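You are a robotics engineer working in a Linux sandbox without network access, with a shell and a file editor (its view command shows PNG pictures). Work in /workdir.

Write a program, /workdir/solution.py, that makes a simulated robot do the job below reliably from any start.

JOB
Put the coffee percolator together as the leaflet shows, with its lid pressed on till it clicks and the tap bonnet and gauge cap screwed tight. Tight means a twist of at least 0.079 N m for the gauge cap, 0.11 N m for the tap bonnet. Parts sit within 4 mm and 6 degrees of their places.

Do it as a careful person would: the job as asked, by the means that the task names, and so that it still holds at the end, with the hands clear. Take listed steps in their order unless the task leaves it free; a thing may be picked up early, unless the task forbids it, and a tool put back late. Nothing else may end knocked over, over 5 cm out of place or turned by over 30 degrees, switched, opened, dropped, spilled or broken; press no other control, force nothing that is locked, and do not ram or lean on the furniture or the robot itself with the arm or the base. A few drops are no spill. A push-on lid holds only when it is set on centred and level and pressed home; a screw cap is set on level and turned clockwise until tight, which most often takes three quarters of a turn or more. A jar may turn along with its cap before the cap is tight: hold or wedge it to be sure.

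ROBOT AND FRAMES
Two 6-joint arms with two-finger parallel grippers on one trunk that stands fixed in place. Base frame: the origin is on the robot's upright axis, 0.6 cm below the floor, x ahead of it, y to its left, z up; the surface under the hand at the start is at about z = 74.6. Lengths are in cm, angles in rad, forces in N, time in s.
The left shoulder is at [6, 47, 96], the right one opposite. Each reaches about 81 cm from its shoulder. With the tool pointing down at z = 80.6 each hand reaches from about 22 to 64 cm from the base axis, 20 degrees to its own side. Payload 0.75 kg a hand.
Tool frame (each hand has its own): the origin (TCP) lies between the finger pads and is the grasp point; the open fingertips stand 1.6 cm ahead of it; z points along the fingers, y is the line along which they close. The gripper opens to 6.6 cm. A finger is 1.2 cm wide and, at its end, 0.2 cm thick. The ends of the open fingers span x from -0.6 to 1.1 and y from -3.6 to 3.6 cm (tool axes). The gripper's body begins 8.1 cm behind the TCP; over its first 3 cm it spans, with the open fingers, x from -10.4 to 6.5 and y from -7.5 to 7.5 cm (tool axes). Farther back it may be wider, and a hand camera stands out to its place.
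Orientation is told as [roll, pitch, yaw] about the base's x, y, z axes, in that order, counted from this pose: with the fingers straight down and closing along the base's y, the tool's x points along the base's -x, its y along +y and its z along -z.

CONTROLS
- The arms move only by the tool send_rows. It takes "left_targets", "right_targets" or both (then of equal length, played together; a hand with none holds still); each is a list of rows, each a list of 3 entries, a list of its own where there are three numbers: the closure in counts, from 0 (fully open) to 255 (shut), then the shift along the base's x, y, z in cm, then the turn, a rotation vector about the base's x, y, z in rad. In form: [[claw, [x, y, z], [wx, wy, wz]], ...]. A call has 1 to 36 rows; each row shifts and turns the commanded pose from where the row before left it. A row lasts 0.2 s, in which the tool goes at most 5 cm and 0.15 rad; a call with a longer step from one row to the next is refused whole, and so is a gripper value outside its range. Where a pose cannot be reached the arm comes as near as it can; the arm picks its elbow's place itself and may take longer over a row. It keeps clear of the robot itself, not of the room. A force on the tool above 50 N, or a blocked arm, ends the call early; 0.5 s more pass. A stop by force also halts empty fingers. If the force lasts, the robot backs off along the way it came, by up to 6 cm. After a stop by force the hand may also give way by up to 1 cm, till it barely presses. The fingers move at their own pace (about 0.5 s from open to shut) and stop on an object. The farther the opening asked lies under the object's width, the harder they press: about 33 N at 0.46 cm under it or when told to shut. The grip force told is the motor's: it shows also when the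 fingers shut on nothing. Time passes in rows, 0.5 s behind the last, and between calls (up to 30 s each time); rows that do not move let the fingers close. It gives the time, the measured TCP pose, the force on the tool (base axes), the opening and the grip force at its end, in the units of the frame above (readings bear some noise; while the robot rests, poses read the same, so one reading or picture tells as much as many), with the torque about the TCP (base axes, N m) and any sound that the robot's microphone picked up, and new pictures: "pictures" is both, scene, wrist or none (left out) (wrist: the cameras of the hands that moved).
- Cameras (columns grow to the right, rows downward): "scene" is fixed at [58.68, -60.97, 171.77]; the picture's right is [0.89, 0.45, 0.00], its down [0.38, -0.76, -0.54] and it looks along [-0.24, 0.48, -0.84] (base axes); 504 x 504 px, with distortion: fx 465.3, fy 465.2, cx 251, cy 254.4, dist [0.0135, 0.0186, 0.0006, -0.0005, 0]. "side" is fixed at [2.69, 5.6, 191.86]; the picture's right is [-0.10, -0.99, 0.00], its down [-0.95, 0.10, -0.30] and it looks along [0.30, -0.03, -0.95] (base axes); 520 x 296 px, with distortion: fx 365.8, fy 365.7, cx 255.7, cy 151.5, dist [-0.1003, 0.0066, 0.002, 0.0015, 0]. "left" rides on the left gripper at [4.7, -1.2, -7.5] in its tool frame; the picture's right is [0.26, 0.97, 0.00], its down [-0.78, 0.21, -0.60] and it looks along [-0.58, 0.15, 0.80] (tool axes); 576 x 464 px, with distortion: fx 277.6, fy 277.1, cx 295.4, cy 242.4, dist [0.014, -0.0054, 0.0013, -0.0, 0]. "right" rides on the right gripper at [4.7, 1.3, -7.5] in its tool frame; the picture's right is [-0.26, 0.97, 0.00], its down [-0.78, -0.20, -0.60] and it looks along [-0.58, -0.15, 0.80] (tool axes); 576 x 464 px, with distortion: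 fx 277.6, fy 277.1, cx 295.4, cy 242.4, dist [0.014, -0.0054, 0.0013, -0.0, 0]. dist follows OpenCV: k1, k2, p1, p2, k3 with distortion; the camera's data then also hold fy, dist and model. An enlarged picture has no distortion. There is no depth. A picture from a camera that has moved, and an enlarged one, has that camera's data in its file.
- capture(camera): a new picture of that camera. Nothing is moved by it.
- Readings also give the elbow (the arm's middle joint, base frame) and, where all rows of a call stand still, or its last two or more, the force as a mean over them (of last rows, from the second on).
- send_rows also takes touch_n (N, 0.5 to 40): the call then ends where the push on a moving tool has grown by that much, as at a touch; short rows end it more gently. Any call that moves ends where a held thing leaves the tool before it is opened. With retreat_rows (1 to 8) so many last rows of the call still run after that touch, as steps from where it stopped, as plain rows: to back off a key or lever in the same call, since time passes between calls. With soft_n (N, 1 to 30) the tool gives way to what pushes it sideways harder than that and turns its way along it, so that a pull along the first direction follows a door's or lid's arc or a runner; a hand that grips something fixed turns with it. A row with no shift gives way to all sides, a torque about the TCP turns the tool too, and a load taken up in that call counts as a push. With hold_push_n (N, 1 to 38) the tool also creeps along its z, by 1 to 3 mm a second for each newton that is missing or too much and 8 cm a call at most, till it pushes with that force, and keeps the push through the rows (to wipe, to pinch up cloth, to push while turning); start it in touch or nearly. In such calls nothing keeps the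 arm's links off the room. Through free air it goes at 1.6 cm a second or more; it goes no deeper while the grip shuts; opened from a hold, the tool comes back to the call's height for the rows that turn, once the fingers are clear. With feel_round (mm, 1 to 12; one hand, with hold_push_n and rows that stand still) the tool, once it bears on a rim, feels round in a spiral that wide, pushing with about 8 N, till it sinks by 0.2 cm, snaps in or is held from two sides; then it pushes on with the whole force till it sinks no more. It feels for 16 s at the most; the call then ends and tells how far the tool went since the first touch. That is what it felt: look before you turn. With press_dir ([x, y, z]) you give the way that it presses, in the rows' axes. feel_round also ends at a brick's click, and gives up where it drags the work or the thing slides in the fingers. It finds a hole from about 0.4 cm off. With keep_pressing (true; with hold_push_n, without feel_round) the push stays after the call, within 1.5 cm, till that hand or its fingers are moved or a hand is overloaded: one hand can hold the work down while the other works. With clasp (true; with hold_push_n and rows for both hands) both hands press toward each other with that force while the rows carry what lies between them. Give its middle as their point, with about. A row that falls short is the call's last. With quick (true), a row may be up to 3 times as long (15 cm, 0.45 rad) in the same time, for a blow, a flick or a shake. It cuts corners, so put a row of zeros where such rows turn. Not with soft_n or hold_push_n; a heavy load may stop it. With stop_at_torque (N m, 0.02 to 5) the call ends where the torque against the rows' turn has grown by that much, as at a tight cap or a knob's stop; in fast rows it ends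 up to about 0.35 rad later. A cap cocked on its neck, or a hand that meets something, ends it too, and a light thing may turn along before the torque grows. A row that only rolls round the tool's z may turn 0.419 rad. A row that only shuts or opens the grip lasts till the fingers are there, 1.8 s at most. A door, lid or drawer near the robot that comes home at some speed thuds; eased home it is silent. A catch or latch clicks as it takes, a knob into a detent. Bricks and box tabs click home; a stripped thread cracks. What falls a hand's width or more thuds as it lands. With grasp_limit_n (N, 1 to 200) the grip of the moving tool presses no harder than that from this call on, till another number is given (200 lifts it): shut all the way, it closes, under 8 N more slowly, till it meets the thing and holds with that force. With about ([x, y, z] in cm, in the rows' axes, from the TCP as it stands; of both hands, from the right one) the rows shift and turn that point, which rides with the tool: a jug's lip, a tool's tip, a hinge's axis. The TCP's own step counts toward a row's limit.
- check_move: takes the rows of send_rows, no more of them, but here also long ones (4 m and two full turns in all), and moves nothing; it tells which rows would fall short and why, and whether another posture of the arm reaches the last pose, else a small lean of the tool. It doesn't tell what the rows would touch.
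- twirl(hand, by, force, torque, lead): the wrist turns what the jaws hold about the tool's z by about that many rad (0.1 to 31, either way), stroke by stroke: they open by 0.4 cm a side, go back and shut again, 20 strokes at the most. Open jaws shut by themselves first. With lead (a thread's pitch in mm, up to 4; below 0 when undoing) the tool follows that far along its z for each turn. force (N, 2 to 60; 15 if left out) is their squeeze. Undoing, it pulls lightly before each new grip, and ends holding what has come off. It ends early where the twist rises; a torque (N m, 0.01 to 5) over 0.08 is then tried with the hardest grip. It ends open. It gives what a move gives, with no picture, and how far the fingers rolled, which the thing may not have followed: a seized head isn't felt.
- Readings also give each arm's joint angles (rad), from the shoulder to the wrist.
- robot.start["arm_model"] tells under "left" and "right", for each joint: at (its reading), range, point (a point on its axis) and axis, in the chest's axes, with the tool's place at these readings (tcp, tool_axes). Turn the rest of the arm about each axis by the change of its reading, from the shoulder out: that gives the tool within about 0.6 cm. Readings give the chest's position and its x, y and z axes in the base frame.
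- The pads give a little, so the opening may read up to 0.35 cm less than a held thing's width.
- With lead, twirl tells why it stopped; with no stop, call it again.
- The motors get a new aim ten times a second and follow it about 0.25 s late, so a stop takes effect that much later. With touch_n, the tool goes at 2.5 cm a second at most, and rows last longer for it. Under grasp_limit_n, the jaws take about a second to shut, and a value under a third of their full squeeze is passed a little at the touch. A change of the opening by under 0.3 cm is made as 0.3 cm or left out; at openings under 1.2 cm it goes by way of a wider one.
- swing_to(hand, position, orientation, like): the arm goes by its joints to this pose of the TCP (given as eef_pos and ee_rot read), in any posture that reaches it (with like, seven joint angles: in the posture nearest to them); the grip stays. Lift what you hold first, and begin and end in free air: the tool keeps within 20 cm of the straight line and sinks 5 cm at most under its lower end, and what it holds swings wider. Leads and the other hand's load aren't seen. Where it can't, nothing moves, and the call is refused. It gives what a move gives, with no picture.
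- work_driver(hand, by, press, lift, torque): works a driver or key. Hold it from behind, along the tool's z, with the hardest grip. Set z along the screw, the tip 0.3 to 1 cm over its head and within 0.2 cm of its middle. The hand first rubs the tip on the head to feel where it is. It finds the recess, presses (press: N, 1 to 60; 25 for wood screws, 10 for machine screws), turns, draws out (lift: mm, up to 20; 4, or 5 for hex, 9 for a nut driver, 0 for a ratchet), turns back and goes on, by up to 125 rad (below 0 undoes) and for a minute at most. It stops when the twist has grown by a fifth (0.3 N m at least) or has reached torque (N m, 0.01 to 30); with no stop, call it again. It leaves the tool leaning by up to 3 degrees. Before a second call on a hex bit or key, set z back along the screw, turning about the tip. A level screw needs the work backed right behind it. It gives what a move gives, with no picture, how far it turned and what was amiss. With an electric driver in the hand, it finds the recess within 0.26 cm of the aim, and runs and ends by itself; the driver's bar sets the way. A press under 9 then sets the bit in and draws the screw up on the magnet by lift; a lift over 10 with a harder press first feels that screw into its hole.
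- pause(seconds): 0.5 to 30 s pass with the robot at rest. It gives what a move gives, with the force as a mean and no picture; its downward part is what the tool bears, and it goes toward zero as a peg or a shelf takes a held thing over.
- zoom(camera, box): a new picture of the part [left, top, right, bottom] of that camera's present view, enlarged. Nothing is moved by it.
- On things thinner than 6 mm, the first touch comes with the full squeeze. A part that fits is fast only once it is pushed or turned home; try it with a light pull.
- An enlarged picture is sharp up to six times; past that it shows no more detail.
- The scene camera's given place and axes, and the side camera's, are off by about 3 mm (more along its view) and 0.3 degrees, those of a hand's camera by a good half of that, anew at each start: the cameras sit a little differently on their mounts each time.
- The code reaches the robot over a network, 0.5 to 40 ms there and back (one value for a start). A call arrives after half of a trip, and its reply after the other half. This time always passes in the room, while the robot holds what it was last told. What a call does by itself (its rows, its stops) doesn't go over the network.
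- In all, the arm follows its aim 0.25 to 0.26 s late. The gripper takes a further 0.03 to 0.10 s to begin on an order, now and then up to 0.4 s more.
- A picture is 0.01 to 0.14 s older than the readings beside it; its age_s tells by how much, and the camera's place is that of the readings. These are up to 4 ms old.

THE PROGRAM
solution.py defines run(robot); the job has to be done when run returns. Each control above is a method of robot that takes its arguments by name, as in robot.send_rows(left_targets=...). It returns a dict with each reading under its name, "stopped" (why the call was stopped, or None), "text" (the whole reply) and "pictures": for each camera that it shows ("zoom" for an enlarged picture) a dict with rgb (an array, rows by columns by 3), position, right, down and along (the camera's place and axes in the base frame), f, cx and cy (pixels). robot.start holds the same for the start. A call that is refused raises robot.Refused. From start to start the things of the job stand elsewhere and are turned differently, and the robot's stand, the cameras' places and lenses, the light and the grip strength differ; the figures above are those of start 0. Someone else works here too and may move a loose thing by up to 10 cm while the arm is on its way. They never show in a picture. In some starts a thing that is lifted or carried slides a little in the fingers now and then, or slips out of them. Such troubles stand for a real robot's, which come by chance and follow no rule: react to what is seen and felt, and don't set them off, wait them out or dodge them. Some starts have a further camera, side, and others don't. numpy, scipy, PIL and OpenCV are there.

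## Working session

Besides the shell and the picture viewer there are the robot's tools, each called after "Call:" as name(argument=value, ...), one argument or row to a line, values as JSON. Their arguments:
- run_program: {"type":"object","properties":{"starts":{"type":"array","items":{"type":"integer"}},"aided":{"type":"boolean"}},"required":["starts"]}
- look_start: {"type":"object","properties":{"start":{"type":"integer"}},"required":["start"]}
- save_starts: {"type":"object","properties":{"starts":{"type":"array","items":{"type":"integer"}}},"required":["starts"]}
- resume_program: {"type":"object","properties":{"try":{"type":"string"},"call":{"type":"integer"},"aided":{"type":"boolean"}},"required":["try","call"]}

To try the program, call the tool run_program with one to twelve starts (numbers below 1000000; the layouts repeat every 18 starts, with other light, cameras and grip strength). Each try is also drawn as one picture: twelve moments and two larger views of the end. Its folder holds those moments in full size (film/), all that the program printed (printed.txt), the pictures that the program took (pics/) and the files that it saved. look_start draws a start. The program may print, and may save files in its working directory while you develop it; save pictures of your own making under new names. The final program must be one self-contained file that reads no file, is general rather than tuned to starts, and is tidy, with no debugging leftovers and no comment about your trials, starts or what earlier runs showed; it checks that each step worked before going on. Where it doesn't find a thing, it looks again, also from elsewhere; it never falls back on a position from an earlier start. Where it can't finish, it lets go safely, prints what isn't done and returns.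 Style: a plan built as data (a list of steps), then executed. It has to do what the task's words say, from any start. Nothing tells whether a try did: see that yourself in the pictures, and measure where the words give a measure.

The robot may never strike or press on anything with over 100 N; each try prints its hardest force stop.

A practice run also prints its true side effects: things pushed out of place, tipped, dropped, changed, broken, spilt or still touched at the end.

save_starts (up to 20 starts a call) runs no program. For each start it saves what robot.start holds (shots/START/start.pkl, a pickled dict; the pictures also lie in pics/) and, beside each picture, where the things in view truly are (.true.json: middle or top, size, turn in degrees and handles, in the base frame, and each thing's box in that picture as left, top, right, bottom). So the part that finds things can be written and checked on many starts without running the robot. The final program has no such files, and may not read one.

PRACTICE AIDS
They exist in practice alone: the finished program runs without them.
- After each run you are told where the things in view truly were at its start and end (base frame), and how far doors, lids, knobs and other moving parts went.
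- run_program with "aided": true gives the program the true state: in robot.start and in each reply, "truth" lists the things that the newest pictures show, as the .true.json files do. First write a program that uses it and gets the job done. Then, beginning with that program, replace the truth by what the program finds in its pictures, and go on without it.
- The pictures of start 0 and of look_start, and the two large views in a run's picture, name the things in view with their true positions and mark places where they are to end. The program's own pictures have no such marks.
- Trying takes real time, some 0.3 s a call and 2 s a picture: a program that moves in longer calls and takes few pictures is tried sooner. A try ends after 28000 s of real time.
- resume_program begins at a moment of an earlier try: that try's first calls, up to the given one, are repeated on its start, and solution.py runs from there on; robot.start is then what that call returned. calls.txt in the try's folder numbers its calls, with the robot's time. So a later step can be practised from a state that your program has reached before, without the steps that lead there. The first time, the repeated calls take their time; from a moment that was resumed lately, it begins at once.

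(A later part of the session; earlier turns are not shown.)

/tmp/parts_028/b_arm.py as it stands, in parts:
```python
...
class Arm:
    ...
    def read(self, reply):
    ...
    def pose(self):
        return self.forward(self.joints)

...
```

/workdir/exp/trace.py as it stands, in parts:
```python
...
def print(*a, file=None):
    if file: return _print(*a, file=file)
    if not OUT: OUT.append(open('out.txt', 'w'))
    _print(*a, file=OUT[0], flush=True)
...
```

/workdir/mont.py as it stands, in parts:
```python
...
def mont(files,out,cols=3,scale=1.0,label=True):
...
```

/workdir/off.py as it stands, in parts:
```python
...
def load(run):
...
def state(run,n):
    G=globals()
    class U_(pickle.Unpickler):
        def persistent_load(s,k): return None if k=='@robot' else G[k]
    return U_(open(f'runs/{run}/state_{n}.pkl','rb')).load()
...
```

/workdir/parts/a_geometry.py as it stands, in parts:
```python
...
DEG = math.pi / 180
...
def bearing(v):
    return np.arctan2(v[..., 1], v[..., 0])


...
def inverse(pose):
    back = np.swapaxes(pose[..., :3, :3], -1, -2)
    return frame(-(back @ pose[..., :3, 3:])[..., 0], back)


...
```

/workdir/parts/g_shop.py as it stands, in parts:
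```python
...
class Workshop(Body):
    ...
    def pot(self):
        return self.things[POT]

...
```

```bash
cd /workdir && cat parts/g_shop.py parts/i_plan.py exp/dev.py exp/trace.py
```

```text
# --------------------------------------------------------------------------- the workshop

# Poses of the left hand, mirrored for the right: x, y, z, and its turn and forward lean in degrees.
READY, PARKED = (26, 36, 108, 0, 0), (24, 50, 108, 0, 0)
TOUR = [(26, 56, 104, -50, 20), (36, 52, 106, -10, 0), (40, 50, 108, -90, 0), (30, 46, 116, -40, 25), (22, 40, 98, 10, 15),
        (34, 38, 106, 0, -15), (42, 34, 108, -80, 10), (38, 30, 106, 85, -10), (36, 26, 106, 40, 0), (22, 24, 104, 0, 0),
        (36, 14, 100, -50, 48), (43, 13, 106, -35, 26), (30, 8, 104, 0, 10), (24, 10, 104, -85, 5)]
TOUR_SHIFTS = [(0, 0, 3.5), (-3, 3, 5), (-2, -2, 7)]
ORDER_OF_SEARCH = (POT, LID, BASKET, SPREADER, HOLDER, TUBE, STEM, SEAL, BONNET, CAP, SPRING)


def posture(arm, values):
    x, y, z, turn, lean = values
    side = np.sign(arm.shoulder[1])
    return frame((x, side * y, z), about(Z, side * turn * DEG) @ about(Y, -lean * DEG) @ FINGERS_DOWN)


def is_parked(arm):
    return norm(arm.pose[:3, 3] - posture(arm, PARKED)[:3, 3]) < 4


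@dataclass
class Load:
    """What a hand holds, with its pose in the tool frame and, while it is carried, the pose it was taken from."""
    shape: Shape
    grip: Grip
    pose: np.ndarray
    taken_from: np.ndarray = None


class Workshop(Body):
    """What is known of the table and its things, and the looks and moves that go by it."""

    def __init__(self, robot):
        super().__init__(robot)
        self.bench, self.tours = None, 0
        self.things, self.fitted, self.brought = {}, {}, set()

    @property
    def table(self):
        return self.bench.place[2]

    @property
    def pot(self):
        return self.things[POT]

    def fixtures(self):
        return [Thing(SURROUNDINGS, self.bench.pose), Thing(STAND, frame())]

    def obstacles(self, *without):
        on_pot = [Thing(shape, self.pot.pose @ pose) for shape, pose in self.fitted.items()]
        return self.fixtures() + [thing for thing in [*self.things.values(), *on_pot] if thing.shape not in without]

    def riding_points(self, arm):
        points = hand_points(arm, max(arm.opening, OPEN * (1 - arm.claw / 255)))
        return np.r_[points, carry(arm.load.pose, arm.load.shape.points)] if arm.load else points

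    def go(self, arm, pose):
        way = find_way(arm, arm.solve(pose), self.riding_points(arm), self.obstacles(), self.table)
        if way is None:
            raise Trouble(f"the {arm.side} arm finds no clear way")
        for q in way:
            self.swing({arm: q}, pace=2.0 if arm.load else 3.0, rest=3)

    def park(self, arm):
        if not is_parked(arm):
            self.go(arm, posture(arm, PARKED))

    def travel(self, arm, pose):
        """Takes a hand to a pose, with the other one out of its way."""
        for other in self.arms:
            if other is not arm:
                self.park(other)
        self.go(arm, pose)

    def look(self, arm, points=None, margin=0.7):
        """A new view from a hand's camera, enlarged round the points if there are any."""
        if points is None:
            return View(arm, self.robot.capture(camera=arm.side)["pictures"][arm.side])
        local = carry(inverse(arm.pose @ arm.mount), points)
        corners = np.concatenate([(local[:, :2] + side) / np.maximum(local[:, 2:], 1) for side in (margin, -margin)])
        corners = np.clip(corners * arm.lens["f"] + [arm.lens["cx"], arm.lens["cy"]], 0, arm.picture_size - 1)
        half = (arm.picture_size - 1) / 2 * np.clip(np.max(np.ptp(corners, axis=0) / arm.picture_size), 0.18, 1)
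        middle = np.clip((corners.min(0) + corners.max(0)) / 2, half, arm.picture_size - 1 - half)
        box = np.r_[middle - half, middle + half].round().astype(int).tolist()
        return View(arm, self.robot.zoom(camera=arm.side, box=box)["pictures"]["zoom"])

    def tour(self):
        """Views of the whole table from both hands, from somewhat other places each time."""
        def angles(*values):
            return {arm: arm.solve(posture(arm, value + np.r_[shift, 0, 0])) for arm, value in zip(self.arms, values)}

        views, shift = [], TOUR_SHIFTS[(self.tours - 1) % len(TOUR_SHIFTS)] if self.tours else (0, 0, 0)
        self.tours += 1
        for arm in self.arms:
            arm.set_opening(OPEN)
        self.swing(angles(READY, READY))
        for values in zip(TOUR, TOUR[::-1]):
            pictures = self.swing(angles(*values), rest=3, pictures="wrist")["pictures"]
            views += [View(arm, pictures[arm.side]) for arm in self.arms]
        self.swing({arm: arm.solve(posture(arm, PARKED)) for arm in self.arms})
        return views

    def survey(self):
        """Looks over the whole table and finds each thing that is not yet on the pot."""
        views = self.tour()
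        if self.bench is None:
            if calibrate(self.arms, views) < 150:
                raise Trouble("the views of the hand cameras don't agree")
            self.bench = find_bench(views, self.arms).thing
        table_map, things = TableMap(self.bench, views), {}
        for shape in (shape for shape in ORDER_OF_SEARCH if shape not in self.fitted):
            others = [self.fixtures()[0], *things.values()]
            results = [table_map.find(shape, others)]
            if shape is POT and LID in self.brought:
                results.append(table_map.find(LIDDED_POT, others))
            if shape is TUBE and HOLDER in things:
                tube = Thing(TUBE, shifted(things[HOLDER].pose, 0.5 * Z))
                in_holder = fit(tube, best_views(tube, views, others, 8), Leeway((0.15, 0.15, 0.05)), others)
                results = [in_holder] if in_holder.share >= SURE else results
            best = max(results, key=lambda result: result.share)
            if best.share >= SURE:
                things[shape] = Thing(shape, best.thing.pose)
        if POT not in things:
            raise Trouble("the pot is not to be seen")
        self.things = things


# --------------------------------------------------------------------------- the plan

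def rings(x, *circles):
    """Points on level circles, each given by its radius and height, round an axis of the pot."""
    return np.concatenate([radius * heading(np.arange(0, math.tau, 0.3)) + [x, 0, height] for radius, height in circles])


WELL, RIM, STEM_TOP = rings(0, (2.5, 7.0)), rings(0, (8.0, 20.0)), rings(0, (1.0, 19.9), (1.0, 18.0))
TAP, GAUGE = rings(TAP_X, (1.3, 8.9), (1.5, 7.0)), rings(GAUGE_X, (0.9, 17.4), (1.25, 15.8))
ATTEMPTS = 5

PLAN = [
    ("find the pot and its parts", Workshop.survey),
    ("stand the pump stem in the well", put_on, Seat(STEM, POT, 0, 7.0, FLOOR, FLOOR, WELL, hover=14.5), lower),
    ("slide the spring onto the stem", put_on, Seat(SPRING, STEM, 0, 19.5, 15.5, 10.5, STEM_TOP), lower),
    ("slide the basket onto the stem", put_on, Seat(BASKET, STEM, 0, 19.5, 12.8, 12.7, STEM_TOP), lower),
    ("lay the spreader on the basket", put_on, Seat(SPREADER, STEM, 0, 19.5, 17.2, 17.2, STEM_TOP), lower),
    ("press the lid on till it clicks", put_on, Seat(LID, POT, 0, 20.0, 19.3, LID_HOME, RIM), press_home),
    ("put the seal into the tap", put_on, Seat(SEAL, POT, TAP_X, 8.9, 8.0, 8.0, TAP, hover=3.2), lower),
    ("screw the tap bonnet tight", put_on, Seat(BONNET, POT, TAP_X, 8.9, 8.6, 8.1, TAP, 0.11, hover=3.2), screw_tight),
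    ("slide the gauge tube into its sockets", put_on, Seat(TUBE, POT, GAUGE_X, 17.4, 8.6, 8.0, GAUGE), lower),
    ("screw the gauge cap tight", put_on, Seat(CAP, POT, GAUGE_X, 17.4, 17.1, 16.6, GAUGE, 0.079, hover=3.2), screw_tight),
    ("take the hands away", free_hands),
]


def attempt(shop, text, skill, *arguments):
    """Carries out a step; after a trouble it frees the hands, looks at everything anew and tries again."""
    for number in range(ATTEMPTS):
        try:
            if number:
                free_hands(shop)
            if number and skill is put_on:
                shop.survey()
            skill(shop, *arguments)
            print(f"Done: {text}.")
            return True
        except (Trouble, shop.robot.Refused) as trouble:
            print(f"Trouble while trying to {text}: {trouble}")
    return False


def run(robot):
    shop = Workshop(robot)
    for number, step in enumerate(PLAN):
        if not attempt(shop, *step):
            attempt(shop, *PLAN[-1])
            print("Not done: " + "; ".join(text for text, *_ in PLAN[number:-1] or PLAN[-1:]) + ".")
            return


import pickle, time, os
np.set_printoptions(linewidth=200, suppress=True, precision=2)
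class Logged:
    def __init__(s, robot):
        s._r = robot; s.start = robot.start; s.Refused = robot.Refused; s.log = [('start', {}, robot.start)]; s.base = 0
    def __getattr__(s, name):
        def f(**k):
            r = getattr(s._r, name)(**k); s.log.append((name, k, r))
            t = [l for l in r['text'].split('\n') if not l.startswith(('left_', 'right_', 'chest', 'time', 'stops so')) and 'allow a turn' not in l and 'of its own' not in l and l.strip()]
            if t and name not in ('capture', 'zoom'): print('   #%d' % s.n, name, ' / '.join(t)[:260])
            return r
        return f
    @property
    def n(s): return s.base + len(s.log) - 1
    def save(s): pickle.dump(s.log, open('log.pkl', 'wb'))
def zoom_on(robot, cam, p, half):
    C = robot.start['pictures'][cam]; H, W = C['rgb'].shape[:2]
    d = carry(inverse(camera_pose(C)), np.array([p]))[0]; q = d[:2] / d[2] * C['f'] + [C['cx'], C['cy']]
    k = max(W / 12, half * C['f'] / d[2] * W / H)
    return robot.zoom(camera=cam, box=[int(q[0] - k), int(q[1] - k * H / W), int(q[0] + k), int(q[1] + k * H / W)])
def true_things(T):
    out = {}
    for sh in (POT, STEM, SPRING, BASKET, SPREADER, LID, SEAL, BONNET, TUBE, CAP, HOLDER):
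        t = T.get(sh.name)
        if not t: continue
        c = np.array(t['centre']); R = about(Z, (t['yaw'] - 90) * DEG)
        if t['tilt'] > 45: R = about(Z, t['yaw'] * DEG) @ about(Y, t['tilt'] * DEG)
        p = c - R[:, 2] * sh.height / 2
        if sh is POT: p = p - R[:, 0] * 5.13
        out[sh] = Thing(sh, frame(p, R))
    return out
TOUR0=[(26,56,104,-50,20),(36,52,106,-10,0),(40,50,108,-90,0),(30,46,116,-40,25),(22,40,98,10,15),(34,38,106,0,-15),(42,34,108,-80,10),(38,30,106,85,-10),(36,26,106,40,0),(22,24,104,0,0),(36,14,100,-50,48),(43,13,106,-35,26),(30,8,104,0,10),(24,10,104,-85,5)]
def tour_pose0(arm,v):
    s=1 if arm.side=='left' else -1
    return frame([v[0],s*v[1],v[2]],about(Z,s*v[3]*DEG)@about(Y,-v[4]*DEG)@FINGERS_DOWN)
def drawn(v, things, others=(), crop=None, size=400):
    im = v.rgb.copy(); S = [Sighting(t, v, [o for o in list(others) + list(things) if o is not t], t.place, np.eye(6)) for t in things]
    P = np.concatenate([s.pixels for s in S]) if S else np.zeros((0, 2))
    if crop and len(P): c = (P.max(0) + P.min(0)) / 2; h = max((P.max(0) - P.min(0)).max() / 2 * crop, 25)
    else: c = v.size / 2; h = v.size.max() / 2
    k = size / (2 * h); A = np.array([[k, 0, size / 2 - k * c[0]], [0, k, size / 2 - k * c[1]]])
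    im[(cv2.morphologyEx(v.free, cv2.MORPH_GRADIENT, np.ones((2, 2))) > 0)] = (0, 120, 255)
    im = cv2.warpAffine(im, A, (size, size), flags=cv2.INTER_CUBIC)
    for s, col in zip(S, [(255, 0, 0), (255, 255, 0), (255, 0, 255)] * 9):
        for p in s.pixels @ A[:, :2].T + A[:, 2]: cv2.circle(im, tuple((p * 16).round().astype(int)), 17, col, -1, cv2.LINE_AA, 4)
    return im

import io, base64, traceback, sys
G = globals()
class P_(pickle.Pickler):
    def persistent_id(s, o):
        if isinstance(o, Logged): return '@robot'
        if isinstance(o, (type, Shape)):
            for k, v in list(G.items()):
                if v is o and (isinstance(o, Shape) or o.__module__ == Shape.__module__): return k
class U_(pickle.Unpickler):
    def persistent_load(s, k): return s.robot if k == '@robot' else G[k]
def dump(x):
    with open('state_%d.pkl' % RB.n, 'wb') as f: P_(f).dump(x)
FITS = []; SHOP = None
def tr(name):
    for n, k, r in RB.log[::-1]:
        for t in r.get('truth') or []:
            if t['name'] == name: return t
def relt(shape):
    T = {n: tr(n) for n in (POT.name, shape.name)}
    if not all(T.values()): return None
    W = true_things(T); return (inverse(W[POT].pose) @ W[shape].pose)[:3, 3], T[shape.name]['tilt']
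_fit = fit
def fit(thing, views, leeway, others=()):
    r = _fit(thing, views, leeway, others); who = sys._getframe(1).f_code.co_name
    if (len(views) < 7 or who == 'survey') and (leeway.shifts[0] != 0.04 or r.share < .35):
        print('    #%d fit %s %s share %.2f n %d d %s turn %s' % (RB.n, who, thing.shape.name, r.share, r.count, r.thing.place - thing.place, rotvec(r.thing.pose[:3, :3] @ thing.pose[:3, :3].T) / DEG))
        cv2.imwrite('fit_%03d_%s.jpg' % (RB.n, thing.shape.name.split()[-1]), np.hstack([drawn(v, [r.thing], others, crop=1.3) for v in views])[..., ::-1])
    return r
_settle = Body.settle
def settle_(s, arm, goal, point, tol):
    n = RB.n; m = _settle(s, arm, goal, point, tol); print('    #%d settle tol %.3f in %d: %s' % (RB.n, tol, RB.n - n, m)); return m
Body.settle = settle_
_glide = Body.glide
def glide_(s, arm, goal, *a, **k):
    r = _glide(s, arm, goal, *a, **k); who = sys._getframe(1).f_code.co_name
    if who != 'settle':
        p = arm.load.pose if arm.load else frame()
        print('    #%d glide %s miss %s turn %s F %s' % (RB.n, who, (arm.pose @ p - goal @ p)[:3, 3], rotvec(arm.pose[:3, :3] @ goal[:3, :3].T) / DEG, arm.force), ('in pot %s' % (inverse(s.pot.pose) @ arm.pose @ p)[:3, 3]) if arm.load else '')
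    return r
Body.glide = glide_
def wrap_(name, after):
    f = G[name]
    def g(*a, **k):
        r = f(*a, **k); after(r, *a); return r
    G[name] = g
wrap_('take_hold', lambda r, shop, plan: print('  #%d hold %s %s pitch %.0f opening %.2f q %s' % (RB.n, plan.arm.side, plan.thing.shape.name, np.arccos(-plan.grasp[2, 2]) / DEG, plan.arm.opening, plan.arm.joints)))
wrap_('check_load', lambda r, shop, arm: print('  #%d load at %s axis %s' % (RB.n, carry(arm.load.pose, np.array([arm.load.grip.place]))[0], arm.load.pose[:3, 2])))
wrap_('find_on_seat', lambda r, shop, arm, seat, near: print('  #%d SEAT %s' % (RB.n, seat.part.name), r and (r.place - part_at(shop, seat, seat.home).place), r and '%.1f' % (angle_between(r.axis, Z) / DEG), 'true', relt(seat.part)))
wrap_('line_up', lambda r, shop, arm, seat: (dump((shop, STEP, (arm, r))), print('  #%d state lined up' % RB.n)))
wrap_('sink', lambda r, shop, arm, pose, aim, enough, stride: print('  #%d SUNK %s to %.2f aim %.2f off %s' % (RB.n, arm.load.shape.name, r, aim, (held(arm).place - pose[:3, 3])[:2])))
wrap_('calibrate', lambda r, arms, views: print('  met', r, [a.offsets / DEG for a in arms]))
_find = TableMap.find
def find_(s, shape, others):
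    r = _find(s, shape, others); t = tr(shape.name); w = t and list(true_things({t['name']: t}).values())[0]
    print('  FIND %s %.2f at %s tilt %.0f' % (shape.name, r.share, r.thing.middle, angle_between(r.thing.axis, Z) / DEG), t and 'off %s' % (r.thing.middle - w.middle)); return r
TableMap.find = find_
_urge = Body.urge
def urge_(s, arm, *a, **k):
    try: return _urge(s, arm, *a, **k)
    finally: print('    #%d urge %s F %s T %s' % (RB.n, sys._getframe(1).f_code.co_name, arm.force, arm.torque), 'in pot %s' % (inverse(s.pot.pose) @ arm.pose @ (arm.load.pose if arm.load else frame(1.6 * Z)))[:3, 3], 'lag', (arm.forward(arm.joints + arm.slack) - arm.pose)[:3, 3])
Body.urge = urge_
def begin(robot):
    global RB, SHOP, STEP
    RB = Logged(robot); extra = None
    if G.get('STATE'):
        u = U_(io.BytesIO(base64.b64decode(STATE))); u.robot = RB; SHOP, STEP, extra = u.load(); RB.base = BASE
    else: SHOP, STEP = Workshop(RB), 0
    return SHOP, STEP, extra
_survey = Workshop.survey
def survey_(s):
    _survey(s); dump((s, STEP, None)); print('  #%d state surveyed' % RB.n)
Workshop.survey = survey_
_free = free_hands
def free_hands(shop):
    dump((shop, STEP, 'trouble')); print('  #%d state trouble' % RB.n); _free(shop)
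def steps(shop, first, last=99):
    global STEP
    for STEP in range(first, min(last + 1, len(PLAN))):
        print('== #%d step %d %s  cpu %.0f' % (RB.n, STEP, PLAN[STEP][0], time.process_time())); dump((shop, STEP, None))
        if not attempt(shop, *PLAN[STEP]):
            attempt(shop, *PLAN[-1]); _print('FAILED at step', STEP); break
    print('== #%d end' % RB.n); dump((shop, STEP + 1, None))
def show_arms(shop):
    for a in shop.arms: print(a.side, a.offsets / DEG)
_print = print; OUT = []
def print(*a, file=None):
    if file: return _print(*a, file=file)
    if not OUT: OUT.append(open('out.txt', 'w'))
    _print(*a, file=OUT[0], flush=True)
def run(robot):
    try: main(*begin(robot))
    except Exception: print(traceback.format_exc()[-500:]); _print('#%d' % RB.n, traceback.format_exc().split('\n')[-2])
    finally: RB.save()
def main(shop, step, extra):
    if extra == 'trouble': free_hands(shop); shop.survey()
    steps(shop, step, G.get('LAST', 99))
```

```bash
cd /workdir && cat parts/h_skills.py
```

```text
# --------------------------------------------------------------------------- taking hold and letting go

def outline_points(thing):
    return carry(thing.pose, thing.shape.points)


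def held(arm):
    return Thing(arm.load.shape, arm.pose @ arm.load.pose)


def has_lost_load(arm):
    return arm.opening < arm.load.grip.width - 0.6


def tool_at(arm, pose, height):
    """The pose of the tool with the held part so high above a pose."""
    return shifted(pose, height * Z) @ inverse(arm.load.pose)


def height_over(arm, pose):
    return held(arm).place[2] - pose[2, 3]


def take_hold(shop, plan):
    """Closes the hand on a thing, making sure on the way in that it is still there."""
    arm, thing, grip = plan.arm, plan.thing, plan.grip
    others, views = shop.obstacles(thing.shape), []
    arm.set_opening(grip.width + grip.gape)
    shop.travel(arm, backed(thing.pose @ plan.grasp, APPROACH))
    for back in (APPROACH, 2.5, 0.0):
        if views:
            shop.settle(arm, backed(thing.pose @ plan.grasp, back), PAD, 0.1 + 0.1 * back)
        views.append(shop.look(arm, outline_points(thing)))
        thing = fit(plan.thing, views, resting_leeway(thing, 0.3, 0.03), others).thing
        if fit(thing, views[-1:], Leeway((0.04, 0.04, 0.04)), others).share < SURE:
            raise Trouble(f"the {thing.shape.name} is no longer where it was seen")
    close_on(shop, arm, thing, grip)


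def close_on(shop, arm, thing, grip):
    """Shuts the fingers on the thing between them, which they centre and square."""
    pose = inverse(arm.pose) @ thing.pose
    shop.grip(arm, 0)
    if abs(arm.opening - grip.width + 0.15) > 0.45:
        raise Trouble(f"the fingers close to {arm.opening:.1f} cm, which is not the {thing.shape.name}'s width")
    held_at = carry(pose, np.array([grip.place]))[0]
    square = turn_onto(pose[:3, 2], unit(pose[:3, 2] * [1, 0, 1]))
    arm.load = Load(thing.shape, grip, frame(held_at * [1, 0, 1], square) @ frame(-held_at) @ pose)


def pick_up(shop, plan):
    arm = plan.arm
    take_hold(shop, plan)
    arm.load.taken_from = held(arm).pose
    del shop.things[plan.thing.shape]
    shop.glide(arm, shifted(arm.pose, 4 * Z), pace=0.7, rest=2)
    check_load(shop, arm)


def check_load(shop, arm):
    """Finds how the part sits between the fingers now."""
    load, part = arm.load, held(arm)
    if has_lost_load(arm):
        raise Trouble(f"the {load.shape.name} has left the fingers")
    view = shop.look(arm, outline_points(part))
    pads = view.tool @ frame(carry(load.pose, np.array([load.grip.place]))[0])
    firm = fit(part, [view], Leeway((0.08, 0.03, 0.05), (0.01, 0.02, 0), pads))
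    slid = fit(part, [view], Leeway((0.3, 0.03, 0.45), (0.01, 0.12, 0), pads))
    result = firm if firm.share > 0.85 * slid.share else slid
    if result.share < SURE:
        raise Trouble(f"the {load.shape.name} doesn't show between the fingers")
    load.pose = inverse(view.tool) @ result.thing.pose


def sink(shop, arm, pose, aim, enough, stride):
    """Lowers the held part to a height over a pose, step by step, while the wrist keeps its foot in line.

    Where it bears on something before it is low enough, it is stirred under that light touch to find its way.
    """
    foot, radii, behind, gain = arm.load.pose[:3, 3], [0.15, 0.3], 0.0, 0.9
    touch = 0.011 * norm((arm.pose[:3, 3] - arm.shoulder)[:2])
    while (height := height_over(arm, pose)) > aim:
        step = 0
        if behind < touch:
            step = min(stride, height - aim + 0.15, stride + touch - 0.2 - behind)
            lower = arm.solve(shifted(arm.pose, -step * Z))
            steered = arm.nudged(lower, foot, gain * (pose[:3, 3] - held(arm).place))
            shop.urge(arm, np.linspace(0, steered - arm.joints, 3 + int(step / 0.3))[1:])
        elif radii and height > enough:
            shop.stir(arm, foot, radii.pop(0))
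        else:
            break
        behind, gain = max(behind + step - height + height_over(arm, pose), 0), 0.5
    return height


def let_go(shop, arm):
    shop.grip(arm, arm.load.grip.width + arm.load.grip.berth)
    arm.load = None
    shop.glide(arm, shifted(arm.pose, 4 * Z), pace=0.7, rest=2)


def best_turn(shop, arm, load, goal, drop, wound_up=False):
    """The goal of a held part, turned about its axis as suits the arm best."""
    goals = goal @ TURNS
    poses = goals @ inverse(load.pose)
    cost = placing_strain(arm, load.grip, poses, (0, drop / 2, drop), shop.obstacles(load.shape), shop.table)
    if not np.isfinite(cost.min()):
        raise Trouble(f"the {load.shape.name} can't be put down the way it sits in the fingers")
    return goals[np.argmin(cost + wound_up * arm.solve(poses)[:, 5])]


def set_down(shop, arm, pose):
    shop.travel(arm, tool_at(arm, pose, 4.5))
    shop.settle(arm, tool_at(arm, pose, 3.2), arm.load.pose[:3, 3], 0.15)
    shop.glide(arm, tool_at(arm, pose, 1.0), pace=0.4, rest=2)
    sink(shop, arm, pose, -0.4, np.inf, 0.4)
    shop.things[arm.load.shape] = Thing(arm.load.shape, frame([*held(arm).place[:2], pose[2, 3]], pose[:3, :3]))
    let_go(shop, arm)


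def free_hands(shop):
    """Puts back what is being carried, opens the hands and takes them out of the way."""
    for arm in shop.arms:
        if arm.load and arm.load.taken_from is not None and not has_lost_load(arm):
            set_down(shop, arm, arm.load.taken_from)
        if shop.things and not is_parked(arm):
            shop.grip(arm, arm.opening + 1.2 * (arm.squeeze > 2))
            arm.load = None
            for way in (-APPROACH * arm.pose[:3, 2], 5 * Z, 5 * Z):
                q = arm.solve(shifted(arm.pose, np.linspace(0, way, 6)))
                room = clearance(arm, q, shop.riding_points(arm), shop.obstacles())
                if arm.margin(q[-1]) > 0 and room.min() > min(room[0] - 0.3, 0.3):
                    shop.play({arm: q[1:]})
            shop.park(arm)


# --------------------------------------------------------------------------- bringing things within reach

# For a side: where along the pot's x a seat is, how far from that shoulder it may be, and how much that counts.
REACH_OUTSIDE = [("right", 0, 60, 1), ("right", GAUGE_X, 52, 1), ("right", TAP_X, 52, 1)]
REACH_INSIDE = [("left", 0, 58, 1)] + [(side, x, reach, 0.15) for side, x, reach, _ in REACH_OUTSIDE]


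def bring_pot(shop, reaches):
    """Slides the pot over the table until its seats are within the given reaches of the arms."""
    def shortfall(poses, least_weight=0):
        return sum(weight * np.maximum(norm((poses[..., :3, 3] + x * poses[..., :3, 0] - shoulders[side])[..., :2]) - reach, 0)
                   for side, x, reach, weight in reaches if weight >= least_weight)

    shoulders = {arm.side: arm.shoulder for arm in shop.arms}
    if shortfall(shop.pot.pose, 1) < 2.5:
        return
    loose = [thing for thing in shop.things.values() if thing is not shop.pot]
    route = pot_route(shop.pot, shop.bench, shop.fixtures(), loose, shortfall)
    while len(route) > 1:
        plan, count = plan_drag(shop.arms, route, shop.fixtures() + loose, shop.table)
        if not (arm := plan.arm):
            raise Trouble("no hand can take hold of the pot")
        take_hold(shop, plan)
        poses = np.concatenate([between(a, b, (0.25, 0.5, 0.75, 1)) for a, b in zip(route, route[1:count])])
        poses[:, 2, 3] = (arm.pose @ inverse(plan.grasp) @ frame(plan.grip.place))[2, 3] - plan.grip.place[2]
        for first in range(0, len(poses), 12):
            shop.play({arm: arm.solve(poses[first:first + 12] @ plan.grasp)}, touching=True)
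        reached = held(arm).pose
        shop.things[POT] = Thing(POT, frame([*reached[:2, 3], shop.pot.place[2]], about(Z, bearing(reached[:3, 0]))))
        let_go(shop, arm)
        shop.glide(arm, backed(arm.pose, 2), rest=3)
        check_pot(shop, [shop.look(arm)], 1.5)
        route = np.concatenate([shop.pot.pose[None], route[count:]])


def check_pot(shop, views, shift, rise=0.0):
    results = [fit(shop.pot, views, Leeway((far, far, rise), (0, 0, far / 15)), shop.obstacles(POT)) for far in (shift, 0.8)]
    result = results[int(results[0].share < 0.85 * results[1].share)]
    if result.share < SURE:
        raise Trouble("the pot is no longer where it was seen")
    shop.things[POT] = result.thing


def plan_fetch(shop, thing, seat):
    goal, others = shop.pot.pose @ frame((seat.x, 0, seat.depth)), shop.obstacles(thing.shape)
    return min((plan_carry(arm, thing, goal, seat.over - seat.depth, others, shop.table, bool(seat.twist)) for arm in shop.arms),
               key=lambda plan: plan.cost)


def restand(shop, thing, seat):
    """Stands a part upright on a free spot from which a hand can take it to its seat."""
    others = shop.obstacles(thing.shape)
    spots, room = free_spots(thing.shape, shop.bench, others)
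    stretch = np.min([np.abs(norm((spots - arm.shoulder)[:, :2]) - 40) for arm in shop.arms], axis=0)
    costs = 0.1 * norm(spots - thing.place) + 0.1 * stretch - room
    while np.isfinite(costs.min(initial=np.inf)):
        spot = spots[costs.argmin()]
        costs[norm(spots - spot) < 4.5] = np.inf
        plan = min((plan_carry(arm, thing, frame(spot), 4.5, others, shop.table) for arm in shop.arms), key=lambda plan: plan.cost)
        if plan.arm and plan_fetch(shop, Thing(thing.shape, frame(spot)), seat).arm:
            pick_up(shop, plan)
            return set_down(shop, plan.arm, best_turn(shop, plan.arm, plan.arm.load, frame(spot), 4.5))
    raise Trouble(f"no hand can take the {thing.shape.name} the way it lies")


def fetch(shop, seat):
    """Looks at the seat, then picks up its part in such a way that it can go onto it; returns the arm."""
    if seat.part not in shop.things:
        raise Trouble(f"the {seat.part.name} is not to be seen on the table")
    plan = plan_fetch(shop, shop.things[seat.part], seat)
    if not plan.arm:
        restand(shop, shop.things[seat.part], seat)
        plan = plan_fetch(shop, shop.things[seat.part], seat)
    if not plan.arm:
        raise Trouble(f"no hand can take the {seat.part.name} to its seat")
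    axis = seat_axis(shop, plan.arm, Load(seat.part, plan.grip, inverse(plan.grasp)), seat)
    sight_seat(shop, plan.arm, seat, shifted(axis, seat.over * Z) @ plan.grasp, 2)
    pick_up(shop, plan)
    return plan.arm


# --------------------------------------------------------------------------- looking at the seats

def vantage_poses(shop, arm, near, points, count):
    """Poses near a given one from which the points show past the hand and its load, each from another side."""
    view, things = shop.look(arm), shop.obstacles()
    offsets = np.stack(np.meshgrid(np.arange(-14, 15, 2.0), np.arange(-14, 15, 2.0), (0, 3, 7)), -1).reshape(-1, 3)
    poses = shifted(near, offsets)
    poses = poses[arm.margin(arm.solve(poses)) > 0.05]
    poses = poses[clearance(arm, arm.solve(poses), shop.riding_points(arm), things) > 1.3]
    if not len(poses):
        raise Trouble("there is no room to look at the seat")
    worth, rays = [], []
    for pose in poses:
        eye = (pose @ arm.mount)[:3, 3]
        pixels, depth = view.project(carry(view.tool @ inverse(pose), points))
        shown = view.shows(pixels) * np.exp(-norm((pixels - view.centre) / view.size) ** 2)
        for thing in [shop.pot, *(Thing(load.shape, pose @ arm.load.pose) for load in view.loads)]:
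            shown *= ~thing.hides(eye, points)
        rays.append(unit(points.mean(0) - eye))
        worth.append(shown.mean() / (norm(points - eye).mean() + 0.3 * norm(pose[:3, 3] - arm.pose[:3, 3])))
    chosen = [np.argmax(worth)]
    while len(chosen) < count:
        worth = worth * np.minimum(angle_between(np.array(rays), rays[chosen[-1]]), 0.7)
        chosen.append(np.argmax(worth))
    return poses[chosen]


def look_round(shop, arm, near, points, count):
    """A whole and an enlarged view of the points from each of so many sides."""
    views = []
    for pose in vantage_poses(shop, arm, near, points, count):
        shop.travel(arm, pose)
        views += [shop.look(arm), shop.look(arm, points)]
    return views


def sight_seat(shop, arm, seat, near, count):
    measure_seat(shop, seat, look_round(shop, arm, near, carry(shop.pot.pose, seat.marks), count), 0.2, 0.08 * (count - 1))


def measure_seat(shop, seat, views, shift, rise):
    """Finds just where the pot is, or the stem in it if the part goes onto that."""
    if seat.on is POT:
        return check_pot(shop, views, shift, rise)
    stem = Thing(STEM, shop.pot.pose @ shop.fitted[STEM])
    result = fit(stem, views, Leeway((shift, shift, rise)), shop.obstacles(STEM))
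    if result.share < SURE:
        raise Trouble("the stem doesn't stand where it did")
    shop.fitted[STEM] = inverse(shop.pot.pose) @ result.thing.pose


def seat_foot(shop, seat):
    """Where the seat's axis meets the table."""
    return shop.pot.pose @ frame(shop.fitted[STEM][:3, 3] - FLOOR * Z if seat.on is STEM else seat.x * X)


def seat_axis(shop, arm, load, seat):
    """The foot of the seat's axis, turned as the load shall be."""
    goal = best_turn(shop, arm, load, shifted(seat_foot(shop, seat), seat.depth * Z), seat.over - seat.depth, bool(seat.twist))
    return shifted(goal, -seat.depth * Z)


def part_at(shop, seat, height):
    return Thing(seat.part, shifted(seat_foot(shop, seat), height * Z))


def find_on_seat(shop, arm, seat, near):
    """Looks for the part on its seat from two sides; returns it as it sits there, or None."""
    points = outline_points(part_at(shop, seat, seat.home))
    points = points[points[:, 2] > points[:, 2].max() - max(2.2, 2 * seat.part.radius)]
    shop.fitted[seat.part] = frame((seat.x, 0, seat.home))
    views = look_round(shop, arm, near, points[::1 + len(points) // 60], 2)
    if seat.x:
        check_pot(shop, views, 0.3)
    others = shop.obstacles(seat.part)
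    leeway = Leeway((0.25, 0.25, 0.3), (0.03, 0.03, 0.15 * bool(seat.part.period)), frame(points.mean(0)))
    result = max((fit(best_spin(part_at(shop, seat, seat.home + higher), views, others), views, leeway, others)
                  for higher in (0, 1.0)), key=lambda result: result.share)
    if result.share < SURE or (seat.part.colour and not has_its_colour(result.thing, views)):
        del shop.fitted[seat.part]
        return None
    shop.things.pop(seat.part, None)
    return result.thing


def is_home(shop, seat, part):
    return abs(part.place[2] - part_at(shop, seat, seat.home).place[2]) < 0.4 and angle_between(part.axis, Z) < 6 * DEG


# --------------------------------------------------------------------------- putting parts on their seats

def line_up(shop, arm, seat):
    """Holds the part over its seat and measures both; returns the seat's axis."""
    axis = seat_axis(shop, arm, arm.load, seat)
    hides_seat = seat.part.radius > 5
    if hides_seat:
        sight_seat(shop, arm, seat, tool_at(arm, axis, seat.over), 1)
    shop.travel(arm, tool_at(arm, axis, seat.over))
    check_load(shop, arm)
    if not hides_seat:
        measure_seat(shop, seat, [shop.look(arm), shop.look(arm, carry(shop.pot.pose, seat.marks))], 0.08, 0)
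    return frame(seat_foot(shop, seat)[:3, 3], axis[:3, :3])


def engage(shop, arm, seat):
    """Brings the held part into the mouth of its seat; returns the seat's axis."""
    aim = max(seat.mouth - 0.9, seat.depth - 0.25)
    for _ in range(3):
        axis = line_up(shop, arm, seat)
        shop.glide(arm, tool_at(arm, axis, seat.mouth + min(seat.hover - 1, 2.2)), pace=0.6, rest=2)
        if sink(shop, arm, axis, aim, aim + 0.35, 0.3) < aim + 0.55:
            return axis
        shop.glide(arm, tool_at(arm, axis, seat.over), pace=0.6, rest=2)
    raise Trouble(f"the {seat.part.name} doesn't go into its seat")


def lower(shop, arm, seat, axis):
    """Leads the engaged part down as far as the hand has room."""
    arm.load.taken_from = None
    heights = np.arange(seat.depth, seat.home - 0.01, -0.1)
    q = arm.solve(np.array([tool_at(arm, axis, height) for height in heights]))
    room = clearance(arm, q, hand_points(arm, arm.load.grip.width + arm.load.grip.berth), [shop.pot])
    lowest = heights[max(np.cumprod((room > 0.8) & (arm.margin(q) > 0)).sum() - 1, 0)]
    sink(shop, arm, axis, lowest - 0.1, lowest + 0.3, 0.9)


def press_home(shop, arm, seat, axis):
    """Pushes the held lid down harder and harder till it clicks."""
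    knob, pushed, clicked = carry(arm.load.pose, np.array([arm.load.grip.place]))[0], 0, False
    arm.load.taken_from = None
    while not clicked and pushed < 52 and arm.force[2] < 42:
        heard = shop.push(arm, knob, 4).get("heard") or ""
        pushed, clicked = pushed + 4, "snap" in heard or "click" in heard
    shop.push(arm, knob, -pushed)
    if not clicked:
        raise Trouble("the lid doesn't click")


def regrip(shop, arm, seat, height):
    """Lets go of a screwed part whose foot is at that height, winds the wrist back and takes hold again."""
    load, part = arm.load, held(arm)
    part.pose = frame([*part.place[:2], shop.pot.place[2] + height], about(Z, bearing(part.pose[:3, 0])))
    shop.grip(arm, load.grip.width + load.grip.berth)
    arm.load = None
    step = (part.shape.period or 10) * DEG
    turn = bearing(arm.pose[:3, 1]) - 90 * DEG + (arm.motors[5] - JOINT_LOW[5] - 0.1) // step * step
    pads = part.place + (load.grip.place[2] + seat.depth - height) * Z
    grasp = inverse(part.pose) @ frame(pads, about(Z, turn) @ FINGERS_DOWN) @ frame(-PAD * Z)
    shop.swing({arm: arm.solve(part.pose @ grasp)}, rest=3)
    leeway = Leeway((0.15, 0.15, 0.04), (0, 0, 0.06 * bool(part.shape.period)))
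    result = fit(part, [shop.look(arm, outline_points(part))], leeway)
    if result.share < SURE:
        raise Trouble(f"the {part.shape.name} doesn't show on its neck")
    shop.settle(arm, result.thing.pose @ grasp, PAD * Z, 0.1)
    close_on(shop, arm, result.thing, load.grip)


def pull_tight(shop, arm, seat):
    """Twists on in small steps; returns whether the part holds its twist with the wrist's friction on top."""
    twists = []
    while len(twists) < 20:
        shop.roll(arm, 0.03)
        twists.append(arm.twist)
        if arm.twist > 1.5 * seat.twist + 0.15:
            return True
    return np.median(twists[-8:]) > seat.twist + 0.1


def screw_tight(shop, arm, seat, axis):
    """Turns the held part clockwise, stroke by stroke, till it is tight."""
    arm.load.taken_from = None
    start, turned = min(height_over(arm, axis), seat.depth), 0
    while turned < 5 * math.tau:
        before = arm.motors[5]
        if shop.roll(arm, max(JOINT_HIGH[5] - 0.65 - before, 0.05), stop_at_torque=0.12) and pull_tight(shop, arm, seat):
            return
        turned += max(arm.motors[5] - before, 2)
        regrip(shop, arm, seat, max(start - THREAD_PITCH * turned / math.tau, seat.home))
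        shop.push(arm, PAD * Z, 2)
    raise Trouble(f"the {seat.part.name} turns without getting tight")


def put_on(shop, seat, finish):
    """Brings a part to its seat, finishes it there in the given way, and makes sure by sight that it is home.

    After a trouble the part may be on its seat already; then it is taken hold of there.
    """
    bring_pot(shop, REACH_OUTSIDE if seat.x or seat.part is LID else REACH_INSIDE)
    part = None
    if seat.part in shop.brought and (plan := plan_fetch(shop, part_at(shop, seat, seat.depth), seat)).arm:
        part = find_on_seat(shop, plan.arm, seat, shifted(plan.thing.pose @ plan.grasp, 4 * Z))
    if part and finish is lower and is_home(shop, seat, part):
        return
    if part:
        plan = plan_fetch(shop, part, seat)
        if not (arm := plan.arm):
            raise Trouble(f"no hand can take hold of the {seat.part.name} on its seat")
        take_hold(shop, plan)
        axis = frame(seat_foot(shop, seat)[:3, 3], about(Z, bearing(held(arm).pose[:3, 0])))
    else:
        arm = fetch(shop, seat)
        shop.brought.add(seat.part)
        axis = engage(shop, arm, seat)
    finish(shop, arm, seat, axis)
    let_go(shop, arm)
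    part = find_on_seat(shop, arm, seat, arm.pose)
    if not part or not is_home(shop, seat, part):
        raise Trouble(f"the {seat.part.name} doesn't sit in its place")
```

```bash
cd /workdir && ./o 029_start2 0 125 'fit take_hold\|fit check_load\|urge\|settle'
```

```text
== #0 step 0 find the pot and its parts cpu 0
 met 926 [array([0.04, 0.1 , 0.01, 0.59, -1.09, -0.64]), array([-0.54, -0.19, -0.46, 2.59, -1.63, 0.76])]
 FIND pot 0.36 at [44.56 -4.73 84.24] tilt 0 off [0.58 0.22 0.14]
 FIND lid 0.55 at [34.63 -29.32 76.56] tilt 0 off [0.73 0.18 0.16]
 FIND coffee basket 0.33 at [40.46 13.62 76.55] tilt 0 off [0.56 0.32 0.15]
 FIND water spreader 0.54 at [36.14 37.08 75.01] tilt 0 off [0.44 0.28 0.21]
 FIND tube holder 0.55 at [42.25 -43.54 75.84] tilt 0 off [0.75 0.26 0.24]
 FIND gauge tube 0.21 at [55.24 -62.33 74.96] tilt 90 off [13.74 -18.53 -4.84]
 #16 fit survey gauge tube share 0.19 n 372 d [-0.11 0.01 -0.08]
 FIND pump stem 0.57 at [29.19 19.19 81.01] tilt 0 off [0.49 0.19 0.11]
 FIND tap seal 0.64 at [26.65 7.21 75.31] tilt 0 off [0.55 0.21 0.11]
 FIND tap bonnet 0.40 at [34.66 -52.21 76.21] tilt 89 off [0.86 0.29 0.31]
 FIND gauge cap 0.55 at [34.78 -45.44 75.4 ] tilt 0 off [0.78 0.16 0.2 ]
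 FIND stem spring 0.29 at [31.85 7.6 75.29] tilt 0 off [0.55 0.4 0.09]
Done: find the pot and its parts.
== #16 step 1 stand the pump stem in the well cpu 79
 #28 hold right pot pitch 0 opening 4.98 q [0.72 0.56 1.21 -0. 1.37 -0.79]
 #33 glide let_go miss [0.05 0.02 0.3 ] turn [0.52 -0.17 -0.28] F [-0.23 -0.03 -1.26] 
 #34 glide bring_pot miss [-0. -0.03 0.1 ] turn [-0.02 -0.02 0.16] F [-0.2 0.02 -1.19] 
 #35 fit check_pot pot share 0.25 n 140 d [-0.55 -0.3 0. ] turn [0. 0. -4.23]
 #35 fit check_pot pot share 0.34 n 186 d [-0.2 -0.25 0. ] turn [0. 0. -5.04]
 #43 fit check_pot pot share 0.48 n 560 d [-0.06 0.03 0.08] turn [0. 0. -0.22]
 #43 fit check_pot pot share 0.48 n 560 d [-0.06 0.03 0.08] turn [0. 0. -0.22]
 #50 hold left pump stem pitch 38 opening 0.90 q [-1.16 0.44 1.76 0.52 1.4 -2.42]
 #51 glide pick_up miss [0.1 0. 0.01] turn [-0.18 -0.32 0.12] F [-0.02 -0.02 -1.87] in pot [-24.72 8.52 3.93]
 #52 load at [0.46 0.02 1.31] axis [-0.61 -0.01 -0.79]
 #56 load at [0.47 0.02 1.28] axis [-0.61 -0. -0.79]
 #58 fit check_pot pot share 0.56 n 110 d [0.04 -0.01 0. ] turn [0. 0. 0.19]
 #58 fit check_pot pot share 0.56 n 110 d [0.04 -0.01 0. ] turn [0. 0. 0.21]
 #58 state lined up
 #59 glide engage miss [-0.46 -0.04 -0.08] turn [-0.04 0.19 -0.78] F [0.31 0. -0.11] in pot [-0.24 -0.4 9.12]
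 #70 SUNK pump stem to 6.07 aim 6.10 off [0.01 0.06]
 #73 SUNK pump stem to 6.01 aim 5.90 off [0.2 -0.3]
 #75 glide let_go miss [-0.02 -0.04 -0.01] turn [-0.08 -0.1 0.13] F [-0.1 -0.29 -1.35] 
 #83 fit <genexpr> pump stem share 0.58 n 122 d [0.03 -0.06 -0. ] turn [-0.02 -0.08 -0. ]
 #83 fit <genexpr> pump stem share 0.44 n 99 d [0.04 -0.07 -0.54] turn [-0.08 -0.13 0. ]
 #83 SEAT pump stem [0.03 -0.06 -0. ] 0.1 true (array([0.05, -0.02, 6.05]), 0)
Done: stand the pump stem in the well.
== #83 step 2 slide the spring onto the stem cpu 88
 #91 send_rows stopped in row 3 (right hand): the force on the tool passed its limit at 52 N (the readings are from after the stop); the commanded pose is now the measure
Trouble while trying to slide the spring onto the stem: stopped in row 3 (right hand): the force on the tool passed its limit at 52 N (the readings are from after the sto
 #91 state trouble
 FIND pot 0.34 at [37.34 -5.82 84.26] tilt 0 off [0.56 0.23 0.16]
 FIND lid 0.58 at [34.63 -29.31 76.6 ] tilt 0 off [0.73 0.19 0.2 ]
 FIND coffee basket 0.32 at [40.48 13.6 76.54] tilt 0 off [0.58 0.3 0.14]
 FIND water spreader 0.51 at [36.12 37.08 75. ] tilt 0 off [0.42 0.28 0.2 ]
 FIND tube holder 0.53 at [42.25 -43.54 75.82] tilt 0 off [0.75 0.26 0.22]
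 FIND gauge tube 0.26 at [55. -62.35 74.99] tilt 89 off [13.5 -18.55 -4.81]
 #112 fit survey gauge tube share 0.18 n 371 d [-0.09 0.01 -0.03]
 FIND tap seal 0.65 at [26.64 7.18 75.37] tilt 0 off [0.54 0.18 0.17]
 FIND tap bonnet 0.38 at [34.69 -52.26 76.1 ] tilt 91 off [0.89 0.24 0.2 ]
 FIND gauge cap 0.58 at [34.79 -45.45 75.34] tilt 0 off [0.79 0.15 0.14]
 FIND stem spring 0.28 at [31.92 7.3 75.29] tilt 0 off [0.62 0.1 0.09]
 #112 state surveyed
 #119 send_rows stopped in row 4 (right hand): the arm was blocked (hand on something outside); the commanded pose is now the measured one
Trouble while trying to slide the spring onto the stem: stopped in row 4 (right hand): the arm was blocked (hand on something outside); the commanded pose is now the meas
 #119 state trouble
 FIND pot 0.35 at [37.39 -5.8 84.21] tilt 0 off [0.61 0.25 0.11]
 FIND lid 0.61 at [34.61 -29.31 76.6 ] tilt 0 off [0.71 0.19 0.2 ]
 FIND coffee basket 0.33 at [40.43 13.61 76.67] tilt 0 off [0.53 0.31 0.27]
 FIND water spreader 0.53 at [36.13 37.08 75.04] tilt 0 off [0.43 0.28 0.24]
 FIND tube holder 0.54 at [42.25 -43.52 75.82] tilt 0 off [0.75 0.28 0.22]
 FIND gauge tube 0.24 at [52.67 -62.32 75.04] tilt 89 off [11.17 -18.52 -4.76]
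```

```bash
cd /workdir && ls runs/029_start2 | head -80; ls runs/029_start2/film; ls shots | head -30; nproc
```

```text
calls.txt
film
film.png
fit_016_tube.jpg
fit_018_pot.jpg
fit_020_pot.jpg
fit_027_pot.jpg
fit_035_pot.jpg
fit_043_pot.jpg
fit_045_stem.jpg
fit_047_stem.jpg
fit_049_stem.jpg
fit_052_stem.jpg
fit_056_stem.jpg
fit_058_pot.jpg
fit_083_stem.jpg
fit_088_pot.jpg
fit_112_tube.jpg
fit_115_pot.jpg
fit_140_tube.jpg
fit_143_pot.jpg
fit_167_tube.jpg
fit_170_pot.jpg
fit_179_pot.jpg
fit_202_tube.jpg
fit_205_pot.jpg
fit_214_pot.jpg
log.pkl
out.txt
pics
printed.txt
solution.py
state_0.pkl
state_112.pkl
state_119.pkl
state_140.pkl
state_146.pkl
state_16.pkl
state_167.pkl
state_180.pkl
state_202.pkl
state_221.pkl
state_58.pkl
state_83.pkl
state_91.pkl
00_0s.png
01_29s.png
02_50s.png
03_109s.png
04_142s.png
05_169s.png
06_214s.png
07_254s.png
08_351s.png
09_473s.png
10_564s.png
11_718s.png
0
1
10
11
12
13
14
15
16
17
2
3
4
5
6
7
8
9
2
```

```bash
cd /workdir && sed -n 84,95p runs/029_start2/calls.txt | cut -c1-200; cat > t11.py <<'E'
from off import *
shop,step,extra=state('029_start2',83)
L=pickle.load(open('runs/029_start2/log.pkl','rb'))
print(shop.pot.place,bearing(shop.pot.pose[:3,0])/DEG, 'bench',shop.bench.place)
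a=shop.arms[1]
for n in list(range(84,93))+list(range(113,120)):
    name,k,r=L[n]
    if 'left_eef_pos' in r:
        a.read(r); P=inverse(shop.pot.pose)@a.pose
        print(n,name,P[:3,3],'z',P[:3,2],'y',P[:3,1],'open',a.opening,'F',a.force)
mont(['runs/029_start2/fit_088_pot.jpg','runs/029_start2/fit_115_pot.jpg','runs/029_start2/film/04_142s.png'],3,1)
E
cat mont.py; python3 t11.py
```

```text
84 201.4 s send_rows
85 208.2 s send_rows
86 214.1 s send_rows
87 215.8 s send_rows
88 215.8 s zoom
89 218.5 s send_rows
90 220.4 s send_rows
91 221.6 s send_rows
92 222.9 s send_rows
93 224.4 s send_rows
94 225.9 s send_rows
95 227.4 s send_rows
import sys,glob
from PIL import Image, ImageDraw
def mont(files,out,cols=3,scale=1.0,label=True):
    ims=[Image.open(f).convert('RGB') if isinstance(f,str) else Image.fromarray(f) for f in files]
    ims=[i.resize((int(i.width*scale),int(i.height*scale)),Image.LANCZOS) for i in ims]
    w=max(i.width for i in ims); h=max(i.height for i in ims); cols=min(cols,len(ims))
    M=Image.new('RGB',(w*cols,h*((len(ims)+cols-1)//cols)))
    for k,i in enumerate(ims):
        M.paste(i,(k%cols*w,k//cols*h))
        if label and isinstance(files[k],str): ImageDraw.Draw(M).text((k%cols*w+2,k//cols*h+2),files[k].split('/')[-1][:-4],fill=(255,255,0))
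    M.save(out)
if __name__=='__main__':
    mont(sys.argv[3:],'v/a.png',int(sys.argv[1]),float(sys.argv[2]))
[37.39 -5.75 74.32] -53.36792914871549 bench [20.59 -3.45 74.2 ]
84 send_rows [ 27.23 -37.08  33.88] z [ 0.02  0.01 -1.  ] y [-0.8  0.6 -0. ] open 5.78 F [1.15 0.41 0.94]
85 send_rows [ 27.22 -37.09  33.88] z [ 0.02  0.01 -1.  ] y [-0.8  0.6 -0. ] open 5.78 F [1.35 0.24 1.07]
86 send_rows [15.98 -4.99 20.26] z [ 0.38 -0.02 -0.92] y [-0.01 -1.    0.02] open 5.18 F [-2.06 -1.94 -0.39]
87 send_rows [14.32  0.08 13.85] z [ 0.38  0.   -0.93] y [ 0.01 -1.   -0.  ] open 5.18 F [-1.6  -2.01  1.18]
89 send_rows [15.28  1.05 13.48] z [ 0.38  0.06 -0.92] y [ 0.02 -1.   -0.06] open 5.18 F [-5.24 -2.98 29.71]
90 send_rows [15.87  1.4  13.52] z [ 0.38  0.08 -0.92] y [ 0.01 -1.   -0.08] open 5.18 F [-2.17 -0.7  46.53]
91 send_rows [15.84  1.42 13.49] z [ 0.38  0.08 -0.92] y [ 0.01 -1.   -0.08] open 5.18 F [1.8 0.1 0.3]
92 send_rows [15.85  1.42 13.5 ] z [ 0.38  0.08 -0.92] y [ 0.01 -1.   -0.08] open 5.18 F [0.73 0.54 0.32]
113 send_rows [16.02 -5.37 19.88] z [ 0.36 -0.02 -0.93] y [ 0.01 -1.    0.03] open 5.18 F [-2.01 -1.68 -0.21]
114 send_rows [14.41  0.28 13.92] z [ 0.39  0.01 -0.92] y [ 0.02 -1.   -0.01] open 5.18 F [-1.86 -2.32  1.71]
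116 send_rows [14.77  0.78 13.47] z [ 0.37  0.07 -0.93] y [ 0.02 -1.   -0.06] open 5.18 F [-4.09  0.02 28.34]
117 send_rows [15.08  0.94 13.49] z [ 0.37  0.07 -0.93] y [ 0.01 -1.   -0.07] open 5.18 F [-5.72  0.14 42.58]
118 send_rows [15.31  0.77 13.57] z [ 0.38  0.06 -0.92] y [ 0.   -1.   -0.07] open 5.18 F [-8.94 -2.57 48.39]
119 send_rows [15.18  0.87 13.45] z [ 0.37  0.07 -0.93] y [ 0.   -1.   -0.07] open 5.18 F [-1.   1.   0.1]Traceback (most recent call last):
    format = EXTENSION[ext]
             ~~~~~~~~~^^^^^
KeyError: ''

The above exception was the direct cause of the following exception:

Traceback (most recent call last):
  File "/workdir/t11.py", line 11, in <module>
    mont(['runs/029_start2/fit_088_pot.jpg','runs/029_start2/fit_115_pot.jpg','runs/029_start2/film/04_142s.png'],3,1)
    ~~~~^^^^^^^^^^^^^^^^^^^^^^^^^^^^^^^^^^^^^^^^^^^^^^^^^^^^^^^^^^^^^^^^^^^^^^^^^^^^^^^^^^^^^^^^^^^^^^^^^^^^^^^^^^^^^^
  File "/workdir/mont.py", line 11, in mont
    M.save(out)
    ~~~~~~^^^^^
ValueError: unknown file extension: 
```

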